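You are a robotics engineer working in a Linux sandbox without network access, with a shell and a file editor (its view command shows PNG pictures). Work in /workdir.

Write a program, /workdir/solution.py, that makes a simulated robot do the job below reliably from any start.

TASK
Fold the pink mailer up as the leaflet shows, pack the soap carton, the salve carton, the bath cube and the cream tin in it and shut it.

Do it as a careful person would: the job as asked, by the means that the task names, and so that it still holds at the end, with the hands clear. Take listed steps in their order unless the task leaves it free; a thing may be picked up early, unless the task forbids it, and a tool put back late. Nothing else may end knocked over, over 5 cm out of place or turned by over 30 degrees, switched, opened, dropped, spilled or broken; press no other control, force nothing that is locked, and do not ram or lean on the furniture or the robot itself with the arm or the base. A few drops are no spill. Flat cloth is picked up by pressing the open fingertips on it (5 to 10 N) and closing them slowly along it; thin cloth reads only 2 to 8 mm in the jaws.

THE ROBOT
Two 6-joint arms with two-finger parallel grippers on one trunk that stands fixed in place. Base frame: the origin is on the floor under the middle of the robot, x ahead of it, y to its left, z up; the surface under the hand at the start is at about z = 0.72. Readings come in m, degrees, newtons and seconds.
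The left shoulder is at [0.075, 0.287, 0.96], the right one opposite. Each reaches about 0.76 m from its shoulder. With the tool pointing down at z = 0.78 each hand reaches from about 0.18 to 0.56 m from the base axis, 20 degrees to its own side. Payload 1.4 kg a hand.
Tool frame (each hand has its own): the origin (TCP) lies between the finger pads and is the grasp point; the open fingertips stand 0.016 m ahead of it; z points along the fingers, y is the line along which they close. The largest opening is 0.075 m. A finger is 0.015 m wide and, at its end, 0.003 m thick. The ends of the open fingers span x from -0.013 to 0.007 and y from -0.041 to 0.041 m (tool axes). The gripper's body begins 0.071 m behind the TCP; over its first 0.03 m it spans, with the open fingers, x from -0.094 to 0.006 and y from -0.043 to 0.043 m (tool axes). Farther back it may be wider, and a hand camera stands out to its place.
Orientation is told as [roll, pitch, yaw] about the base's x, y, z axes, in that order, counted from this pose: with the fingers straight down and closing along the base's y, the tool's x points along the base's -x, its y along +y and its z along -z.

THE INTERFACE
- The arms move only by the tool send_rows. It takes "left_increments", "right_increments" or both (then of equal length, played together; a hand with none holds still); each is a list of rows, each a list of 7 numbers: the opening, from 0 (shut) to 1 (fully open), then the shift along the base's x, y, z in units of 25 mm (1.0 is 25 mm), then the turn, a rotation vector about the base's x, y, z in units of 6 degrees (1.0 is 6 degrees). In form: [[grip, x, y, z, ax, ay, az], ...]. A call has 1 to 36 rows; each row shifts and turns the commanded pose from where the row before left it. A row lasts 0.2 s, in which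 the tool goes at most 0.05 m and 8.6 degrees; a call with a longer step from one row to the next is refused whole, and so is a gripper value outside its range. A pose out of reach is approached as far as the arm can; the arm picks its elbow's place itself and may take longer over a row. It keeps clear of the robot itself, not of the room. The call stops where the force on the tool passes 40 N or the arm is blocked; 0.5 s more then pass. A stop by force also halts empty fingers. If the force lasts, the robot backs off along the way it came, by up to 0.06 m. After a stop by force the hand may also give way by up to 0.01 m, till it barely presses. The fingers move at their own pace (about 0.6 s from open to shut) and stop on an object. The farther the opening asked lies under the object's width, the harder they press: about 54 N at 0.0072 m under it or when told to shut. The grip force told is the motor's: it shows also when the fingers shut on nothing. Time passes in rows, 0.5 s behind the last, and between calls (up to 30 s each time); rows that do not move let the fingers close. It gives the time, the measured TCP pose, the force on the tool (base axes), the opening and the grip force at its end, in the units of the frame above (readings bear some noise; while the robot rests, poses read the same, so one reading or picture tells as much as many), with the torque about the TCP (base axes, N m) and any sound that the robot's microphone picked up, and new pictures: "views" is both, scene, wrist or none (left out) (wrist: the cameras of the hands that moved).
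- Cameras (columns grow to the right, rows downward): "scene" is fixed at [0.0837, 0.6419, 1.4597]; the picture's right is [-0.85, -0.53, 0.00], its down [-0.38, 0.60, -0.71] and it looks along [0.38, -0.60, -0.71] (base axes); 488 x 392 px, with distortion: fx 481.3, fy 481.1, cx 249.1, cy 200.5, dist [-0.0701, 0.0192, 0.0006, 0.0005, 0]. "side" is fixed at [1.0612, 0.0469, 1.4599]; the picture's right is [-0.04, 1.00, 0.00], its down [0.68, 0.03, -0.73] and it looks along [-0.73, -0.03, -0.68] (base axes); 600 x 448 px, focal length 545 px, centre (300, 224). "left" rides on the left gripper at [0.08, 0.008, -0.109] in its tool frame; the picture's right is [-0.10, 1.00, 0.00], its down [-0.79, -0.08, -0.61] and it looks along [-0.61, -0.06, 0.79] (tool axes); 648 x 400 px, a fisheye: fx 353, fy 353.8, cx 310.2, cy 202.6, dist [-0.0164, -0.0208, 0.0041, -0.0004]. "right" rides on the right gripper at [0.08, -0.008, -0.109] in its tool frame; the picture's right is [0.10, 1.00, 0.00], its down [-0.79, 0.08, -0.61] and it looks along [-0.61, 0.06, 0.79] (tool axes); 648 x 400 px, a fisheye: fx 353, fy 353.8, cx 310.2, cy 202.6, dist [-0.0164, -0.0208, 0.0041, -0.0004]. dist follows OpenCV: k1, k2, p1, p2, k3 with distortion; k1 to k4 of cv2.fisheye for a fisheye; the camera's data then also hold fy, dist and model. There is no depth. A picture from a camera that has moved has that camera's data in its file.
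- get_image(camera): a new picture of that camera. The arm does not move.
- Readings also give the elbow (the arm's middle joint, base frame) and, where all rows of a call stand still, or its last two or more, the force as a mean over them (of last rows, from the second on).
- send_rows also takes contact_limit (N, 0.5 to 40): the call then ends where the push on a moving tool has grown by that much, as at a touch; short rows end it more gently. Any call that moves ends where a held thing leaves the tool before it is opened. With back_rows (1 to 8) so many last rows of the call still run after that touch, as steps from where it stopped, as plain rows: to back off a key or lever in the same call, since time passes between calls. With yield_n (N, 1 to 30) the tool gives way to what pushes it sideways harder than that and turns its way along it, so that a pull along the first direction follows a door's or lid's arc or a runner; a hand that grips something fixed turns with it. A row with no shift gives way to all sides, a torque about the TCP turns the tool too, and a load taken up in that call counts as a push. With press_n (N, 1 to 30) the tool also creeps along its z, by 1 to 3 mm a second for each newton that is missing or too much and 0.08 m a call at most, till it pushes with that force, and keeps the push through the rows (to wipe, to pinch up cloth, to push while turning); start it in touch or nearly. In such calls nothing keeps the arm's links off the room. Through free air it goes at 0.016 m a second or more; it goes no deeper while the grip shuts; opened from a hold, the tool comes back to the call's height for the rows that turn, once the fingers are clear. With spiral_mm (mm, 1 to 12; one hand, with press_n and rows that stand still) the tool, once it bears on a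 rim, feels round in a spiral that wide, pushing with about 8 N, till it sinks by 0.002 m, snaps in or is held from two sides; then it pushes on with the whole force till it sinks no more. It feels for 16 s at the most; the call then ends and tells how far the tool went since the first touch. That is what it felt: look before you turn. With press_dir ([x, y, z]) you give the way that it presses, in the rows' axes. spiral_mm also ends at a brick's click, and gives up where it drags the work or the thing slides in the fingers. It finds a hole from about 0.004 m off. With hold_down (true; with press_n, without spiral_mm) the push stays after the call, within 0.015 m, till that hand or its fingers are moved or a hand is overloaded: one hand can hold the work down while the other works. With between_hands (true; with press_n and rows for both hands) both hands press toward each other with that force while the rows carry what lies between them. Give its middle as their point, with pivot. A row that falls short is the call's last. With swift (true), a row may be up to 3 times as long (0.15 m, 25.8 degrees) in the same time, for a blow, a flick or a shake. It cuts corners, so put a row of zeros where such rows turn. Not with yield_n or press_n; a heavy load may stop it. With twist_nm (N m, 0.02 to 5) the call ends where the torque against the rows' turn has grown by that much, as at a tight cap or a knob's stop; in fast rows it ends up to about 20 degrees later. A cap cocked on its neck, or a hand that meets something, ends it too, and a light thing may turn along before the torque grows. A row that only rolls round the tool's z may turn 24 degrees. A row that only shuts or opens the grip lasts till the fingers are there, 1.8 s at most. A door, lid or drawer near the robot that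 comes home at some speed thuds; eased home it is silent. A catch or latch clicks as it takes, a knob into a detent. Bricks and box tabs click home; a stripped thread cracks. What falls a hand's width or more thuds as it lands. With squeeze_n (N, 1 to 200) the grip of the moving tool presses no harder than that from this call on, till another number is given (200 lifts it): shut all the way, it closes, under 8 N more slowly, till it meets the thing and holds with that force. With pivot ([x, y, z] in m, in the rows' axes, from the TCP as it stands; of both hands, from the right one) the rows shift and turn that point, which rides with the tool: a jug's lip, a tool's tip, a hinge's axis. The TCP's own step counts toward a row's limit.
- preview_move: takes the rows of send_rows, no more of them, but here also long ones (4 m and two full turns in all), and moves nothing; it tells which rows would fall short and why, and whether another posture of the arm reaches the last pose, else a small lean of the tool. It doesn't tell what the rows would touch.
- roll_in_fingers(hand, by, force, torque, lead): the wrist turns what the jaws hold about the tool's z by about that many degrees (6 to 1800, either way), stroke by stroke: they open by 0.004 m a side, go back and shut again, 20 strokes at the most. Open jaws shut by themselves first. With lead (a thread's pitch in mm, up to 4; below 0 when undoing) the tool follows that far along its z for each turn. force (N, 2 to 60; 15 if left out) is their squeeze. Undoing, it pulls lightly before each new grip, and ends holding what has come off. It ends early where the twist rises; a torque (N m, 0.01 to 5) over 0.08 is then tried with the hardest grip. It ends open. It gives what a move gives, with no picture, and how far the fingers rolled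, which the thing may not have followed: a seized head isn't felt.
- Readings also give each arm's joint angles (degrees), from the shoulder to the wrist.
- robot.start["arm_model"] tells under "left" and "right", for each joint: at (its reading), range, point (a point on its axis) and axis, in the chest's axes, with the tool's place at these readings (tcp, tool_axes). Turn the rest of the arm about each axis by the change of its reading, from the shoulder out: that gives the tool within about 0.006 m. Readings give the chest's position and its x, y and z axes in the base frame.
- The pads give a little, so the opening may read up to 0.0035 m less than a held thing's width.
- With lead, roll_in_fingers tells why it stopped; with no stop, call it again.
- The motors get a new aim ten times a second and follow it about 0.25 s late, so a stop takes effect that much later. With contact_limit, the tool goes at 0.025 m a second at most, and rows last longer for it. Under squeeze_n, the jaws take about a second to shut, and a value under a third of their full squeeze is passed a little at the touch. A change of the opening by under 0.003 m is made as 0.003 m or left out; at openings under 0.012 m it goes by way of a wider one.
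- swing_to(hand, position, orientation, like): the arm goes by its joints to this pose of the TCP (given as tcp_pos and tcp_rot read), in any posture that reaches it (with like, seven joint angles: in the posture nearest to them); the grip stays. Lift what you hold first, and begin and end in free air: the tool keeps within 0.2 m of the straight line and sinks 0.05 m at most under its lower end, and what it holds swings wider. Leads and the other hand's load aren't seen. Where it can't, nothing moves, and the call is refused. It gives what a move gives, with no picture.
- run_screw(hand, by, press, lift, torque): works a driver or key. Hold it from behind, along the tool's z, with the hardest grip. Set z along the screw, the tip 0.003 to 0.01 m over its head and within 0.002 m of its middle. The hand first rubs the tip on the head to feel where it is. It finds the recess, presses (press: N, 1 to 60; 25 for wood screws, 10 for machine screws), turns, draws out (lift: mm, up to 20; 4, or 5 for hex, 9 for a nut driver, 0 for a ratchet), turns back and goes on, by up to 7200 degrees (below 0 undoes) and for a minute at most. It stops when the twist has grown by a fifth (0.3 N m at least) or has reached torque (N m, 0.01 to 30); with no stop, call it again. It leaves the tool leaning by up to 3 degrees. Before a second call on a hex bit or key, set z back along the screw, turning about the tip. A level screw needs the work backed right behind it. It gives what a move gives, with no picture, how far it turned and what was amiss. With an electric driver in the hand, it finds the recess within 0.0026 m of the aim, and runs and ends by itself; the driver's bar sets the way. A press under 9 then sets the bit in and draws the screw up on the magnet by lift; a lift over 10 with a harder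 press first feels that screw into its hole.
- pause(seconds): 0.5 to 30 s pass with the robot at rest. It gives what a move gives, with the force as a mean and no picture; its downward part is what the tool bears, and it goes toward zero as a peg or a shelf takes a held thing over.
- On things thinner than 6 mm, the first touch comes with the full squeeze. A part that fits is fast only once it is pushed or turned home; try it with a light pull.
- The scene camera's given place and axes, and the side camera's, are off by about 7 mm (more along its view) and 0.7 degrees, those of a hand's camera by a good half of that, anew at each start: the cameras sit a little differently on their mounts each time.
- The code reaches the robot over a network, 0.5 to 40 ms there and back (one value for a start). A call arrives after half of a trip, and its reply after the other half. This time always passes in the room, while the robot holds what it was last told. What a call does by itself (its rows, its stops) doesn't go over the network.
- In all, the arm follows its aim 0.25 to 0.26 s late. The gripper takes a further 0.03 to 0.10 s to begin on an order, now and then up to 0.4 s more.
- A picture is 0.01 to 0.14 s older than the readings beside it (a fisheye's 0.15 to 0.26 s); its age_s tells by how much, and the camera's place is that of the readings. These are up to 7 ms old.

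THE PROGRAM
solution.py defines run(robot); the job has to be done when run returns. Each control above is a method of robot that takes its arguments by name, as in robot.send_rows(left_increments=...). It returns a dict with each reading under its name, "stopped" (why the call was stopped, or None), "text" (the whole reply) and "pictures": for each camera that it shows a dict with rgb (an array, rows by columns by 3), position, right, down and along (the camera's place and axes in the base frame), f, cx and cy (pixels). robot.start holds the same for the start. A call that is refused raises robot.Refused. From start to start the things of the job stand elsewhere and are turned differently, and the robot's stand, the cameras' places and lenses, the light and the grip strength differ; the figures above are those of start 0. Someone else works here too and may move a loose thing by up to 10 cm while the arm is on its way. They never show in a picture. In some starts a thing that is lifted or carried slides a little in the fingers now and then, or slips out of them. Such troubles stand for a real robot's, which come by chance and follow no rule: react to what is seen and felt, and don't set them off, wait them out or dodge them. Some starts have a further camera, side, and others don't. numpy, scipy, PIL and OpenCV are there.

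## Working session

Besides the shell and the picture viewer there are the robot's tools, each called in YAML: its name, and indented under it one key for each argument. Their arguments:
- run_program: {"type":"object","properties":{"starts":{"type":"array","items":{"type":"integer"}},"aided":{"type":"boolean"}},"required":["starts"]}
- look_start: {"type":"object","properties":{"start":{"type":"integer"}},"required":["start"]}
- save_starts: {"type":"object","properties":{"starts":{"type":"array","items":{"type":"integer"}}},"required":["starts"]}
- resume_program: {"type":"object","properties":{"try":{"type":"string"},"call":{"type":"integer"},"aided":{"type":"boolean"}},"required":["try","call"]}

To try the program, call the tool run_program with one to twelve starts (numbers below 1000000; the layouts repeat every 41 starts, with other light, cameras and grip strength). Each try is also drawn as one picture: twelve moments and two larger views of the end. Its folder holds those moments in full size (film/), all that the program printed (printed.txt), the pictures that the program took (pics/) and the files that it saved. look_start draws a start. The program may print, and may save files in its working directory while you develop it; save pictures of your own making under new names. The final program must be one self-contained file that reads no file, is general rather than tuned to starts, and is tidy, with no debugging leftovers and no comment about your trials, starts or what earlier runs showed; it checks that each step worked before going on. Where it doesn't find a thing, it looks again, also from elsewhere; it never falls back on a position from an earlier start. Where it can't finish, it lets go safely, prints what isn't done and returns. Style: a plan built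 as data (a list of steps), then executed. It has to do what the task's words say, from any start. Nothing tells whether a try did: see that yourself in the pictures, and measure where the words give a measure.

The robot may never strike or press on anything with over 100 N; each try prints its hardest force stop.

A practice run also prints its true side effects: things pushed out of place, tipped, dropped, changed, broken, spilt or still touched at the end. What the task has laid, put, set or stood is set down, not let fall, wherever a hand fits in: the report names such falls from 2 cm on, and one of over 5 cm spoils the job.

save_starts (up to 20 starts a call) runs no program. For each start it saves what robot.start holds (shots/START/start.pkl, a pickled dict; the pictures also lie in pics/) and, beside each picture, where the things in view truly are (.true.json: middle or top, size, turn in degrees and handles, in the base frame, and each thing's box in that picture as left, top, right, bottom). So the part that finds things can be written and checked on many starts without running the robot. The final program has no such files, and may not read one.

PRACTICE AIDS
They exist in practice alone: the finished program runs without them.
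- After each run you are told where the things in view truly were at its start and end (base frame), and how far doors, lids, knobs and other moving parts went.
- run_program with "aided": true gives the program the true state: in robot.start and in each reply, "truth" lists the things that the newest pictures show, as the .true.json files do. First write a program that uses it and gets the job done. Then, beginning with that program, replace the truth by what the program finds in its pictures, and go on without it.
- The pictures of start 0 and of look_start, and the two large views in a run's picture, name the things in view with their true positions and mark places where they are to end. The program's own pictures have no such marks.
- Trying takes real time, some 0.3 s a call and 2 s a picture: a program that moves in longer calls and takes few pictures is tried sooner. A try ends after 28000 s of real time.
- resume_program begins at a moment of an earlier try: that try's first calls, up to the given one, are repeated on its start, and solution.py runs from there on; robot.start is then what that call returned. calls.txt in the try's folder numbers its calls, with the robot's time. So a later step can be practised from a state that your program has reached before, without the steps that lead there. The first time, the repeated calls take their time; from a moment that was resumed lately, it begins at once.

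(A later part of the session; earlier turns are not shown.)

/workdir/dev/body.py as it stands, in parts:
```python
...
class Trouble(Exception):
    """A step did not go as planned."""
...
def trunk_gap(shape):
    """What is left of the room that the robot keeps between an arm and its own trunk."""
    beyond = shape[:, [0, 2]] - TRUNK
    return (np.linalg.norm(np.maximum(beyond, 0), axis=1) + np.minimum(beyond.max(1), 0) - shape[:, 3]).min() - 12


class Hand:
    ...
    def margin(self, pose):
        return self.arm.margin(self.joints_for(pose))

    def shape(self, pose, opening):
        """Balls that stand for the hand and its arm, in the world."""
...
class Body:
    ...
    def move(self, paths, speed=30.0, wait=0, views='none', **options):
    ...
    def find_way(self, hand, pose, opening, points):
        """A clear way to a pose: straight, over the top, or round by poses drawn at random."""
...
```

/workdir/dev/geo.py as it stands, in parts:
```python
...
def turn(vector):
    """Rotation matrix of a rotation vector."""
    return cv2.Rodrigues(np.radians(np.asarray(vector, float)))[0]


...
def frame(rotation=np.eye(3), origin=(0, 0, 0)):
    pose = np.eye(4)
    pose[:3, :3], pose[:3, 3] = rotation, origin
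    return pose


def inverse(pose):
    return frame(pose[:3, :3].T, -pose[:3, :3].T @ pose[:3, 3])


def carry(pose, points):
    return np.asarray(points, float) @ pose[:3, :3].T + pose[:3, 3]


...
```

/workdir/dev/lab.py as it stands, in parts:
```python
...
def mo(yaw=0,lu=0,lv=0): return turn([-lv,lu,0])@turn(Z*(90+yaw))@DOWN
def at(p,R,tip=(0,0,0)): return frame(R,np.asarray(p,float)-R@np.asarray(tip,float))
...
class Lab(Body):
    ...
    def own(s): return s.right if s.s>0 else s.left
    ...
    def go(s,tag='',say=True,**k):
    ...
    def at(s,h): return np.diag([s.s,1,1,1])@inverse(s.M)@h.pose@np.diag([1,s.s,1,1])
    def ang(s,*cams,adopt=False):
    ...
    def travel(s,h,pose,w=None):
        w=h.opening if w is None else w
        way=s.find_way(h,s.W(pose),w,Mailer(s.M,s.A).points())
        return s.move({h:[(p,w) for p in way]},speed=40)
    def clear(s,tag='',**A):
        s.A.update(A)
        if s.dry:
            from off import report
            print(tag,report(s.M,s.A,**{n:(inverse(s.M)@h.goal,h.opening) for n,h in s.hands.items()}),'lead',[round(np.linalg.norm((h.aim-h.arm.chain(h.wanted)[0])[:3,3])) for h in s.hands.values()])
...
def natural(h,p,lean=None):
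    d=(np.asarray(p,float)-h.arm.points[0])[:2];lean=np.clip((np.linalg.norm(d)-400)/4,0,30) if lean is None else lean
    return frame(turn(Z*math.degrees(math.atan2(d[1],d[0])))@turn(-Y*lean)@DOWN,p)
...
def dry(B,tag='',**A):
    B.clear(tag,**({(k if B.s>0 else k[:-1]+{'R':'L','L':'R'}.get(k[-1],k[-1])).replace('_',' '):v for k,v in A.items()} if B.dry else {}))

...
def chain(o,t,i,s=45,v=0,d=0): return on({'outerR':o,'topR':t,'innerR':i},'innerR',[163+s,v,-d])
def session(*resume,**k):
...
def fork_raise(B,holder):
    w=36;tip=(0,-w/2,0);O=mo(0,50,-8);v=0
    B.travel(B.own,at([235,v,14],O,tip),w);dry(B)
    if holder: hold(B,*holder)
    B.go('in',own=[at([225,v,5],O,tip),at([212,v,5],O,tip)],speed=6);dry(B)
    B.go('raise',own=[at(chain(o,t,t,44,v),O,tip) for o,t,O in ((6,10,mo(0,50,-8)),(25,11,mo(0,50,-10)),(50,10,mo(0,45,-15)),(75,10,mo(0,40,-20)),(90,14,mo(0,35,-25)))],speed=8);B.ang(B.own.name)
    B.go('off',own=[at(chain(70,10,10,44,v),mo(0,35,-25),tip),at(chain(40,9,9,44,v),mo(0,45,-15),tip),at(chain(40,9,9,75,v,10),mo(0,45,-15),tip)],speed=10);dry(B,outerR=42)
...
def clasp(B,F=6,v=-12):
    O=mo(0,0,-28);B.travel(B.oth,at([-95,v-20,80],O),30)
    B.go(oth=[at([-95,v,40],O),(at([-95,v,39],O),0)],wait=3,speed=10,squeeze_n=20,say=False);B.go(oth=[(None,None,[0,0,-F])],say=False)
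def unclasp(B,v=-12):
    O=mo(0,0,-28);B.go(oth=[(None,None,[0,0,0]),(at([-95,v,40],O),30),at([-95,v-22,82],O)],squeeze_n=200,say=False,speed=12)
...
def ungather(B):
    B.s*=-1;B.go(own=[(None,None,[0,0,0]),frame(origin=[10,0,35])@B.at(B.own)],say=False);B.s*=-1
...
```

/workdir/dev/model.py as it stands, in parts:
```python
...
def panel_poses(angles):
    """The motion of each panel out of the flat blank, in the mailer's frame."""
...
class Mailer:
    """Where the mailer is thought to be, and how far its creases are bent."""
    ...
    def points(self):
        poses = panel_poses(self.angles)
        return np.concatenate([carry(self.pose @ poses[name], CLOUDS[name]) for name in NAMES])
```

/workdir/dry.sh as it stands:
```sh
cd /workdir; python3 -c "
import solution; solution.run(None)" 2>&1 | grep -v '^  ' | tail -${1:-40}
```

resume_program:
  try: "071_start37"
  call: 169
  aided: true

```text
start 37: the program ran to its end; ended at 406 s after 10 calls; force stops 0; side effects: parcel left front ear is still touched; parcel left back ear is still touched; picture: runs/072_start37/film.png
truly, at the start (base frame, m): pink mailer middle [0.366, -0.018, 0.721], turned -85.0 degrees; soap carton middle [0.311, 0.261, 0.73], turned -88.0 degrees; pink mailer inside top [0.37, -0.017, 0.723], turned -85.0 degrees; salve carton middle [0.319, -0.34, 0.73], turned -75.0 degrees; bath cube middle [0.396, 0.298, 0.731], turned -88.0 degrees; cream tin middle [0.391, -0.326, 0.729], turned -92.0 degrees; pink mailer left outer wall middle [0.354, 0.109, 0.721], turned to -0.0 degrees (shut 90.0, open 0.0); pink mailer left wall top middle [0.351, 0.141, 0.721], turned to 0.0 degrees (shut 90.0, open 0.0); pink mailer left front ear middle [0.274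, 0.092, 0.721], turned to -0.0 degrees (shut 90.0, open 0.0); pink mailer right inner wall middle [0.384, -0.209, 0.721], turned to 0.0 degrees (shut 90.0, open 0.0); pink mailer right wall top middle [0.381, -0.177, 0.721], turned to 0.0 degrees (shut 90.0, open 0.0); pink mailer left inner wall middle [0.348, 0.173, 0.721], turned to 0.0 degrees (shut 90.0, open 0.0); pink mailer right front ear middle [0.296, -0.144, 0.721], turned to -0.0 degrees (shut 90.0, open 0.0); pink mailer right outer wall middle [0.378, -0.145, 0.721], turned to -0.0 degrees (shut 90.0, open 0.0); pink mailer left back ear middle [0.436, 0.108, 0.721], turned to 0.0 degrees (shut 90.0, open 0.0); pink mailer front wall middle [0.284, -0.026, 0.721], turned to 0.0 degrees (shut 90.0, open 0.0)
truly, at the end (base frame, m): pink mailer middle [0.399, -0.001, 0.721], turned -86.0 degrees; soap carton middle [0.311, 0.261, 0.73], turned -88.0 degrees; pink mailer inside top [0.403, -0.001, 0.723], turned -86.0 degrees; salve carton middle [0.319, -0.34, 0.73], turned -75.0 degrees; bath cube middle [0.396, 0.298, 0.731], turned -88.0 degrees; cream tin middle [0.391, -0.326, 0.729], turned -92.0 degrees; pink mailer right front ear middle [0.375, -0.098, 0.749], turned to 89.5 degrees (shut 90.0, open 0.0); pink mailer right outer wall middle [0.406, -0.099, 0.751], turned to 89.8 degrees (shut 90.0, open 0.0); pink mailer right inner wall middle [0.405, -0.092, 0.753], turned to 106.0 degrees (shut 90.0, open 0.0); pink mailer right wall top middle [0.405, -0.096, 0.781], turned to 73.0 degrees (shut 90.0, open 0.0); pink mailer left front ear middle [0.363, 0.096, 0.749], turned to 80.1 degrees (shut 90.0, open 0.0); pink mailer left back ear middle [0.425, 0.099, 0.75], turned to 82.6 degrees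 (shut 90.0, open 0.0); pink mailer right back ear middle [0.437, -0.094, 0.75], turned to 89.5 degrees (shut 90.0, open 0.0); pink mailer left outer wall middle [0.391, 0.126, 0.722], turned to 0.3 degrees (shut 90.0, open 0.0); pink mailer left lid wing middle [0.452, 0.111, 0.832], turned to 0.0 degrees (shut 90.0, open 0.0); pink mailer left wall top middle [0.389, 0.159, 0.722], turned to -0.5 degrees (shut 90.0, open 0.0)
truly, parts that move: pink mailer left outer wall turns from 90 (shut) to 0 (open) degrees: -0 at the start, -0 to 0.3 on the way, 0.3 at the end; pink mailer left wall top turns from 90 (shut) to 0 (open) degrees: 0 at the start, -0.6 to 0 on the way, -0.5 at the end; pink mailer left front ear turns from 90 (shut) to 0 (open) degrees: -0 at the start, -0 to 80.1 on the way, 80.1 at the end; pink mailer right inner wall turns from 90 (shut) to 0 (open) degrees: 0 at the start, 0 to 111.6 on the way, 106 at the end; pink mailer right wall top turns from 90 (shut) to 0 (open) degrees: 0 at the start, 0 to 97.9 on the way, 73 at the end; pink mailer left inner wall turns from 90 (shut) to 0 (open) degrees: 0 at the start, 0 to 0 on the way, 0 at the end; pink mailer right front ear turns from 90 (shut) to 0 (open) degrees: -0 at the start, -0 to 89.6 on the way, 89.5 at the end; pink mailer right outer wall turns from 90 (shut) to 0 (open) degrees: -0 at the start, -0 to 90.1 on the way, 89.8 at the end
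170 f2 r [ 96.1 -18.7   7.4] off [ 0.6 -0.7  0.1] w 8.7
    171 at [ 1.  -0.1] 0 z0.721 t0 {}
31.7
172 f8 r [ 96.5 -19.3   7.1] off [ 1.  -1.3  0.4] w 8.7
    173 at [ 1.  -0.1] 0 z0.721 t0 {}
31.8
174 f14 r [ 97.  -19.9   6.7] off [ 1.5 -1.9  0.6] w 8.7
    175 at [ 1.  -0.1] 0 z0.721 t0 {}
31.3
176 f20 r [ 97.8 -21.4   5.8] off [ 2.3 -3.4  0.3] w 8.7
    177 at [ 1.  -0.1] 0 z0.721 t0 {}
31.2
178 open r [ 95.2 -17.6   8.9] off [0.2 0.4 1.4] w 23.7
    179 at [ 1.  -0.1] 0 z0.721 t0 {'innerR': 106.0, 'topR': 73.0}
real 23 sim 405.5
```

```bash
cd /workdir; cat > solution.py <<'E'
import sys; sys.path.insert(0,'/workdir/dev')
from lab import *
@session(71,167)
def run(B):
    B.s=1;v=-18;O=mo(0,0,-22);g=lambda:print(B.reply['right_grasp_force'])
    B.go('shut',own=[(at([92,v,8],O),18,[0,0,-1]),(at([95,v,8.5],mo(0,3,-22)),0,[0,0,0])],wait=5,speed=1.5,squeeze_n=12);B.ang('right');g()
    if B.own.width>11:
        B.go('ease',own=[(at([95,v,8.6],O),B.own.width+3)],wait=1)
        B.go('hard',own=[(at([95,v,8.7],O),0)],wait=4,squeeze_n=200);B.ang('right');g()
    B.go('ease',own=[(at([95,v,9],O),13)],wait=2);B.ang('right')
    B.go('light',own=[(at([95,v,8.7],O),0)],wait=5,squeeze_n=7);B.ang('right');g()
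    for f in (8,14,20):
        r=B.go(f'f{f}',own=[(at([95.5,v,7.5-f/10],O),0,[0,0,-f])],wait=2);B.ang('right');g()
    B.go('open',own=[(at([95,v,6],O),0,[0,0,0]),(at([95,v,6.5],O),12),(at([95,v,7.5],O),24)],wait=2,squeeze_n=200);B.ang('right')
E
./dry.sh 3
```

```text
0
0
0
```

resume_program:
  try: "071_start37"
  call: 167
  aided: true

```text
start 37: the program ran to its end; ended at 410 s after 17 calls; force stops 0; side effects: parcel left front ear is still touched; parcel left back ear is still touched; picture: runs/073_start37/film.png
truly, at the start (base frame, m): pink mailer middle [0.366, -0.018, 0.721], turned -85.0 degrees; soap carton middle [0.311, 0.261, 0.73], turned -88.0 degrees; pink mailer inside top [0.37, -0.017, 0.723], turned -85.0 degrees; salve carton middle [0.319, -0.34, 0.73], turned -75.0 degrees; bath cube middle [0.396, 0.298, 0.731], turned -88.0 degrees; cream tin middle [0.391, -0.326, 0.729], turned -92.0 degrees; pink mailer left outer wall middle [0.354, 0.109, 0.721], turned to -0.0 degrees (shut 90.0, open 0.0); pink mailer left wall top middle [0.351, 0.141, 0.721], turned to 0.0 degrees (shut 90.0, open 0.0); pink mailer left front ear middle [0.274, 0.092, 0.721], turned to -0.0 degrees (shut 90.0, open 0.0); pink mailer right inner wall middle [0.384, -0.209, 0.721], turned to 0.0 degrees (shut 90.0, open 0.0); pink mailer right wall top middle [0.381, -0.177, 0.721], turned to 0.0 degrees (shut 90.0, open 0.0); pink mailer left inner wall middle [0.348, 0.173, 0.721], turned to 0.0 degrees (shut 90.0, open 0.0); pink mailer right front ear middle [0.296, -0.144, 0.721], turned to -0.0 degrees (shut 90.0, open 0.0); pink mailer right outer wall middle [0.378, -0.145, 0.721], turned to -0.0 degrees (shut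 90.0, open 0.0); pink mailer left back ear middle [0.436, 0.108, 0.721], turned to 0.0 degrees (shut 90.0, open 0.0); pink mailer front wall middle [0.284, -0.026, 0.721], turned to 0.0 degrees (shut 90.0, open 0.0)
truly, at the end (base frame, m): pink mailer middle [0.4, -0.002, 0.721], turned -86.0 degrees; soap carton middle [0.311, 0.261, 0.73], turned -88.0 degrees; pink mailer inside top [0.404, -0.001, 0.723], turned -86.0 degrees; salve carton middle [0.319, -0.34, 0.73], turned -75.0 degrees; bath cube middle [0.396, 0.298, 0.731], turned -88.0 degrees; cream tin middle [0.391, -0.326, 0.729], turned -92.0 degrees; pink mailer right front ear middle [0.376, -0.099, 0.749], turned to 89.5 degrees (shut 90.0, open 0.0); pink mailer right outer wall middle [0.406, -0.1, 0.751], turned to 89.6 degrees (shut 90.0, open 0.0); pink mailer right inner wall middle [0.406, -0.093, 0.752], turned to 99.1 degrees (shut 90.0, open 0.0); pink mailer right wall top middle [0.406, -0.097, 0.78], turned to 80.1 degrees (shut 90.0, open 0.0); pink mailer left front ear middle [0.363, 0.095, 0.749], turned to 80.0 degrees (shut 90.0, open 0.0); pink mailer left back ear middle [0.425, 0.098, 0.75], turned to 82.3 degrees (shut 90.0, open 0.0); pink mailer right back ear middle [0.437, -0.095, 0.75], turned to 89.5 degrees (shut 90.0, open 0.0); pink mailer left outer wall middle [0.391, 0.126, 0.722], turned to 0.5 degrees (shut 90.0, open 0.0); pink mailer left lid wing middle [0.452, 0.11, 0.832], turned to 0.0 degrees (shut 90.0, open 0.0); pink mailer left wall top middle [0.389, 0.158, 0.722], turned to -0.5 degrees (shut 90.0, open 0.0)
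truly, parts that move: pink mailer left outer wall turns from 90 (shut) to 0 (open) degrees: -0 at the start, -0 to 0.6 on the way, 0.5 at the end; pink mailer left wall top turns from 90 (shut) to 0 (open) degrees: 0 at the start, -0.6 to 0 on the way, -0.5 at the end; pink mailer left front ear turns from 90 (shut) to 0 (open) degrees: -0 at the start, -0 to 80 on the way, 80 at the end; pink mailer right inner wall turns from 90 (shut) to 0 (open) degrees: 0 at the start, 0 to 109.1 on the way, 99.1 at the end; pink mailer right wall top turns from 90 (shut) to 0 (open) degrees: 0 at the start, 0 to 97.9 on the way, 80.1 at the end; pink mailer left inner wall turns from 90 (shut) to 0 (open) degrees: 0 at the start, 0 to 0 on the way, 0 at the end; pink mailer right front ear turns from 90 (shut) to 0 (open) degrees: -0 at the start, -0 to 89.7 on the way, 89.5 at the end; pink mailer right outer wall turns from 90 (shut) to 0 (open) degrees: -0 at the start, -0 to 90.2 on the way, 89.6 at the end
168 shut r [ 93.4 -17.4   9.8] off [-1.6  0.6  1.3] w 20.3
    169 at [ 2.  -0.1] 0 z0.722 t0 {'innerR': 87.6, 'topR': 80.3}
9.6
170 ease r [ 91.4 -18.3  10.2] off [-3.6 -0.3  1.6] w 23.5
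171 hard r [ 96.6 -18.4  10.4] off [ 1.6 -0.4  1.7] w 8.5
    172 at [2.1 0.9] 0 z0.722 t0 {'innerR': 109.0, 'topR': 71.2}
50.4
173 ease r [ 95.6 -17.   10.9] off [0.6 1.  1.9] w 13.4
    174 at [2.1 0.9] 0 z0.721 t0 {'topR': 69.6}
175 light r [ 96.8 -17.4  10.7] off [1.8 0.6 2. ] w 8.8
    176 at [2.1 0.9] 0 z0.722 t0 {}
17.8
177 f8 r [ 98.1 -17.8  10.1] off [2.6 0.2 3.4] w 8.8
    178 at [2.1 0.9] 0 z0.721 t0 {}
17.6
179 f14 r [ 98.9 -18.1   9.3] off [ 3.4 -0.1  3.2] w 8.8
    180 at [2.1 0.9] 0 z0.721 t0 {'innerR': 106.4, 'topR': 73.8}
18.5
181 f20 r [ 99.3 -19.1   7.8] off [ 3.8 -1.1  2.3] w 9.0
  !! 181 heard click, click
    182 at [2.1 0.9] 0 z0.721 t0 {'innerR': 100.2, 'topR': 80.2}
18.4
183 open r [ 96.9 -18.2   9.2] off [ 1.9 -0.2  1.7] w 24.2
    184 at [2.1 0.9] 0 z0.721 t0 {}
real 39 sim 410.3
```

```bash
cd /workdir; cat >> dev/lab.py <<'E'
def roll(B,o0=40):
    w=60;v=-18;lv=-22;tip=lambda w:(0,w/2,0);O=mo(0,0,lv);n=B.own.name;S='R' if B.s>0 else 'L'
    B.A.update({'outer'+S:o0,'top'+S:1,'inner'+S:16})
    B.travel(B.own,at(chain(o0,1,16,42,v,16),mo(0,42,-20),tip(w)),w);dry(B)
    path=[]
    for o,t,i,lu,w,d,f in ((o0+2,1,17,42,60,3,0),(68,8,22,35,60,3,0),(80,20,35,25,60,2,0),(80,40,48,18,60,1,1),(80,55,60,12,60,0,1.5),(82,68,72,6,54,0,1.5)):
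        P=panel_poses({'outerR':o,'topR':t,'innerR':i})['innerR']
        path.append((at(chain(o,t,i,42,v,d),mo(0,lu,lv),tip(w)),w,P[:3,2]*f))
    B.go('roll',own=path+[(at([93,v,14],O),44,[1.5,0,-2]),(at([89,v,8],O),36,[1.5,0,-2.5])],speed=7,wait=1);B.ang(n);dry(B,outerR=90,topR=95,innerR=60)
    B.go('shut',own=[(at([92,v,8.5],O),18,[0,0,-1]),(at([95,v,9],mo(0,3,lv)),0,[0,0,0])],wait=3,speed=1.5,squeeze_n=200)
    for k in range(3):
        if B.own.width<11.5: break
        B.go('wiggle',own=[at([95,v,9],mo(0,a,lv)) for a in (8,-4,8,0)],wait=1,speed=3);B.ang(n)
    if B.own.width>11.5: raise Trouble('not shut')
    w=B.own.width-.6
    B.go('ease',own=[(at([95,v,9.3],O),13)],wait=1,say=False);B.go('light',own=[(at([95,v,9],O),w)],wait=3);print(B.reply[n+'_grasp_force'])
    for f in (10,17,24):
        r=B.go(f'f{f}',own=[(at([94,v,8-f/8],O),None,[0,0,-f])],wait=2)
        if 'heard' in r: break
    B.go('open',own=[(at([95,v,6],O),None,[0,0,0]),(at([95,v,7.5],O),24)],wait=1);B.ang(n);dry(B,outerR=90,topR=90,innerR=90)
    seat(B)
def seat(B):
    v=-18;O=mo(0,0,-22);B.go(own=[at([96,v-12,75],O),(at([95,v,75],O),0)],speed=12,say=False)
    B.go('press',own=[at([94,v,62],O),(None,None,[0,0,-18])],wait=2,speed=5)
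    B.go(own=[(None,None,[0,0,0]),at([96,v-10,85],O)],say=False);B.ang(B.own.name)
E
cat > solution.py <<'E'
import sys; sys.path.insert(0,'/workdir/dev')
from lab import *
@session(73,184)
def run(B):
    B.s=1;seat(B);ungather(B)
    B.s=-1;B.ang('right',adopt=True);clasp(B)
    fork_raise(B,None);roll(B)
    unclasp(B);B.ang('side','left','right',adopt=True)
E
./dry.sh 4 | cut -c1-100
```

```text
 l m36 z39 bar55  | r m53 z58 bar61 lid:12 front earR:-1 back earR:9 outerR:-1 topR:-0 innerR:-1 win
 l m57 z28 bar57 bottom:3 front:3 lid:8 tuck:11 front earL:2 back earL:6 outerL:6 topL:7 innerL:-1 w
0
 l m56 z28 bar57 bottom:2 front:3 lid:8 tuck:11 front earL:2 back earL:6 outerL:7 topL:6 innerL:7 wi
```

resume_program:
  try: "073_start37"
  call: 184
  aided: true

```text
start 37: the program ran to its end; ended at 468 s after 31 calls; force stops 0; side effects: none; picture: runs/074_start37/film.png
truly, at the start (base frame, m): pink mailer middle [0.366, -0.018, 0.721], turned -85.0 degrees; soap carton middle [0.311, 0.261, 0.73], turned -88.0 degrees; pink mailer inside top [0.37, -0.017, 0.723], turned -85.0 degrees; salve carton middle [0.319, -0.34, 0.73], turned -75.0 degrees; bath cube middle [0.396, 0.298, 0.731], turned -88.0 degrees; cream tin middle [0.391, -0.326, 0.729], turned -92.0 degrees; pink mailer left outer wall middle [0.354, 0.109, 0.721], turned to -0.0 degrees (shut 90.0, open 0.0); pink mailer left wall top middle [0.351, 0.141, 0.721], turned to 0.0 degrees (shut 90.0, open 0.0); pink mailer left front ear middle [0.274, 0.092, 0.721], turned to -0.0 degrees (shut 90.0, open 0.0); pink mailer right inner wall middle [0.384, -0.209, 0.721], turned to 0.0 degrees (shut 90.0, open 0.0); pink mailer right wall top middle [0.381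, -0.177, 0.721], turned to 0.0 degrees (shut 90.0, open 0.0); pink mailer left inner wall middle [0.348, 0.173, 0.721], turned to 0.0 degrees (shut 90.0, open 0.0); pink mailer right front ear middle [0.296, -0.144, 0.721], turned to -0.0 degrees (shut 90.0, open 0.0); pink mailer right outer wall middle [0.378, -0.145, 0.721], turned to -0.0 degrees (shut 90.0, open 0.0); pink mailer left back ear middle [0.436, 0.108, 0.721], turned to 0.0 degrees (shut 90.0, open 0.0); pink mailer front wall middle [0.284, -0.026, 0.721], turned to 0.0 degrees (shut 90.0, open 0.0)
truly, at the end (base frame, m): pink mailer middle [0.399, -0.003, 0.721], turned -86.0 degrees; soap carton middle [0.311, 0.261, 0.73], turned -88.0 degrees; pink mailer inside top [0.403, -0.002, 0.723], turned -86.0 degrees; salve carton middle [0.319, -0.34, 0.73], turned -75.0 degrees; bath cube middle [0.396, 0.298, 0.731], turned -88.0 degrees; cream tin middle [0.391, -0.326, 0.729], turned -92.0 degrees; pink mailer left wall top middle [0.392, 0.092, 0.78], turned to 87.5 degrees (shut 90.0, open 0.0); pink mailer right wall top middle [0.407, -0.098, 0.779], turned to 91.9 degrees (shut 90.0, open 0.0); pink mailer right front ear middle [0.376, -0.1, 0.749], turned to 89.5 degrees (shut 90.0, open 0.0); pink mailer left front ear middle [0.361, 0.09, 0.749], turned to 89.5 degrees (shut 90.0, open 0.0); pink mailer left inner wall middle [0.392, 0.088, 0.751], turned to 91.8 degrees (shut 90.0, open 0.0); pink mailer left outer wall middle [0.392, 0.095, 0.751], turned to 89.5 degrees (shut 90.0, open 0.0); pink mailer right inner wall middle [0.406, -0.094, 0.751], turned to 87.4 degrees (shut 90.0, open 0.0); pink mailer right outer wall middle [0.407, -0.101, 0.751], turned to 89.5 degrees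 (shut 90.0, open 0.0); pink mailer left lid wing middle [0.447, 0.109, 0.833], turned to 0.0 degrees (shut 90.0, open 0.0); pink mailer right lid wing middle [0.464, -0.106, 0.833], turned to 0.0 degrees (shut 90.0, open 0.0)
truly, parts that move: pink mailer left outer wall turns from 90 (shut) to 0 (open) degrees: -0 at the start, -0 to 90.1 on the way, 89.5 at the end; pink mailer left wall top turns from 90 (shut) to 0 (open) degrees: 0 at the start, -0.6 to 98.1 on the way, 87.5 at the end; pink mailer left front ear turns from 90 (shut) to 0 (open) degrees: -0 at the start, -0 to 89.6 on the way, 89.5 at the end; pink mailer right inner wall turns from 90 (shut) to 0 (open) degrees: 0 at the start, 0 to 109.1 on the way, 87.4 at the end; pink mailer right wall top turns from 90 (shut) to 0 (open) degrees: 0 at the start, 0 to 97.9 on the way, 91.9 at the end; pink mailer left inner wall turns from 90 (shut) to 0 (open) degrees: 0 at the start, 0 to 110.8 on the way, 91.8 at the end; pink mailer right front ear turns from 90 (shut) to 0 (open) degrees: -0 at the start, -0 to 89.9 on the way, 89.5 at the end; pink mailer right outer wall turns from 90 (shut) to 0 (open) degrees: -0 at the start, -0 to 90.4 on the way, 89.5 at the end
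186 press r [ 93.2 -20.3  61. ] off [-0.8 -2.3 -1. ] w 0.0
    188 at [2.1 0.9] 0 z0.721 t0 {'topR': 92.8, 'innerR': 86.5}
    190 at [2.1 0.9] 0 z0.721 t0 {}
195 in l [200.1  -2.1  18.4] off [-0.3 -1.1 -0.4] w 35.5
196 raise l [ 63.4  -3.  113.2] off [ 1.  -0.7 -2.1] w 35.5
    197 at [-0.1 -1. ] 0 z0.721 t0 {'innerL': 26.8, 'topL': 8.4, 'outerL': 87.3}
198 off l [183.5  -2.1 113.3] off [-0.3 -0.3 -0.6] w 35.5
200 roll l [ 90.2 -18.6   6.8] off [ 1.2 -0.6 -1.2] w 36.1
    201 at [-0.1 -1. ] 0 z0.721 t0 {'front earL': 89.4, 'innerL': 62.2, 'outerL': 89.0, 'topL': 98.1, 'back earL': 89.4}
202 shut l [ 94.5 -17.5   7.1] off [-0.5  0.5 -1.9] w 8.8
204 light l [ 93.9 -17.7   8.3] off [-1.1  0.3 -0.7] w 9.2
6.6
205 f10 l [ 94.7 -18.9   6. ] off [ 0.7 -0.9 -0.7] w 9.2
  !! 205 heard click, click
206 open l [ 95.8 -18.3   7.1] off [ 0.8 -0.3 -0.4] w 24.3
    207 at [ 0.9 -1.1] 0 z0.721 t0 {'innerL': 99.4, 'topL': 79.8}
209 press l [ 94.  -21.6  59. ] off [-0.  -3.6 -3. ] w 0.0
    211 at [ 0.9 -1.1] 0 z0.721 t0 {'topL': 87.5, 'innerL': 91.8}
    215 at [ 0.9 -1.1] 0 z0.721 t0 {}
real 131 sim 467.8
```

```bash
cd /workdir; cat >> dev/lab.py <<'E'
PACK={'soap carton':(42,20,180,-43,4,-8,28),'bath cube':(36,22,90,38,24,-8,37),'cream tin':(44,19,15,41,-19,0,22),'salve carton':(22,20,180,-1,4,-8,28)}
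def pack(B,name,t):
    wd,ht,step,u,v,dv,lean=PACK[name];c=1000*np.array(t['centre'][:2]);h=B.left if c[1]>0 else B.right
    G=at([0,dv,ht-9],mo(0,0,-lean));w=min(75,wd+18);tr=cKDTree(Mailer(B.M,B.A).points())
    opts=[frame(turn(Z*(t['yaw']+90+k)),[*c,0])@G for k in range(0,360,step)]
    P=max(opts,key=lambda P:min(h.margin(P),40,*([trunk_gap(h.shape(P,w))] if h.margin(P)>0 else [])));up=lambda P,z:frame(origin=Z*z)@P
    T=B.M@frame(origin=[u,v,2.7])@G;mv=lambda *p,**k:B.move({h:list(p)},**k);pts=Mailer(B.M,B.A).points()
    mv(*[(p,w) for p in B.find_way(h,up(P,45),w,pts)],speed=40)
    mv(P,speed=8,wait=1);mv((up(P,-.2),0),wait=5,squeeze_n=8);print(B.n,name,h.name,round(h.margin(P)),h.width,B.reply[h.name+'_grasp_force'],(h.pose-P)[:3,3])
    mv(up(P,70),speed=12);A=frame(origin=B.M[:3,:3]@[0,-12,72])@T
    mv(*[(p,0) for p in B.find_way(h,A,0,pts)],speed=30)
    mv(up(T,25),T,speed=8,wait=1);print(B.n,(inverse(B.M)@h.pose)[:3,3]-(inverse(B.M)@T)[:3,3]);B.clear()
    mv((up(T,.2),wd+4),wait=2,squeeze_n=200);mv(up(T,25),A,speed=12);B.ang(h.name)
    for k,t in B.truth.items():
        if k in PACK: print('   ',k,carry(inverse(B.M),1000*np.array(t['centre'])-[0,0,720]),t['yaw'],t['tilt'])
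    mv(*[(p,None) for p in B.find_way(h,natural(h,[330,-h.side*230,130]),h.opening,pts)],speed=40)
E
cat > solution.py <<'E'
import sys; sys.path.insert(0,'/workdir/dev')
from lab import *
@session(74,215)
def run(B):
    B.s=1;B.A.update(front=89,back=89);T={t['name']:t for t in B.log[0]['truth']}
    for h in (B.right,B.left): B.move({h:[(p,None) for p in B.find_way(h,natural(h,[330,-h.side*230,130]),h.opening,Mailer(B.M,B.A).points())]},speed=40)
    for n in PACK: pack(B,n,T[n])
    B.ang('side',adopt=True)
E
./dry.sh 20 | cut -c1-200
```

```text
215 soap carton left 26 0.0 0 [-0.   0.  -0.2]
215 [ 0. -0.  0.]
 l m65 z32 bar61 bottom:8 lid:6 front earL:11 outerL:11 topL:8 innerL:8 wingL:6 | r m37 z155 bar61  | hands 116 lead [8, 5]
215 bath cube left 25 0.0 0 [-0.  -0.  -0.2]
215 [ 0. -0.  0.]
 l m59 z31 bar61 bottom:9 lid:3 front earR:9 outerR:6 topR:6 innerR:7 wingR:3 | r m37 z155 bar61  | hands 34 lead [9, 5]
215 cream tin right 43 0.0 0 [ 0.   0.  -0.2]
215 [-0.  -0.   0.1]
 l m37 z155 bar61  | r m66 z33 bar61 bottom:7 front:5 lid:11 wingR:11 | hands 128 lead [5, 8]
215 salve carton right 35 0.0 0 [ 0.   0.  -0.2]
215 [-0.  -0.   0.1]
 l m37 z155 bar61  | r m70 z32 bar61 bottom:8 lid:6 | hands 85 lead [5, 8]
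```

```bash
cd /workdir; cat solution.py; wc -l dev/*.py; cat dry.sh
```

```text
import sys; sys.path.insert(0,'/workdir/dev')
from lab import *
@session(74,215)
def run(B):
    B.s=1;B.A.update(front=89,back=89);T={t['name']:t for t in B.log[0]['truth']}
    for h in (B.right,B.left): B.move({h:[(p,None) for p in B.find_way(h,natural(h,[330,-h.side*230,130]),h.opening,Mailer(B.M,B.A).points())]},speed=40)
    for n in PACK: pack(B,n,T[n])
    B.ang('side',adopt=True)
  246 dev/body.py
   38 dev/cal0.py
   24 dev/cal1.py
   31 dev/cam.py
   68 dev/fit0.py
  102 dev/geo.py
   66 dev/kin.py
  284 dev/lab.py
   11 dev/ls.py
  107 dev/model.py
   16 dev/mont.py
   68 dev/off.py
   17 dev/parts.py
  108 dev/rig.py
 1186 total
cd /workdir; python3 -c "
import solution; solution.run(None)" 2>&1 | grep -v '^  ' | tail -${1:-40}
```

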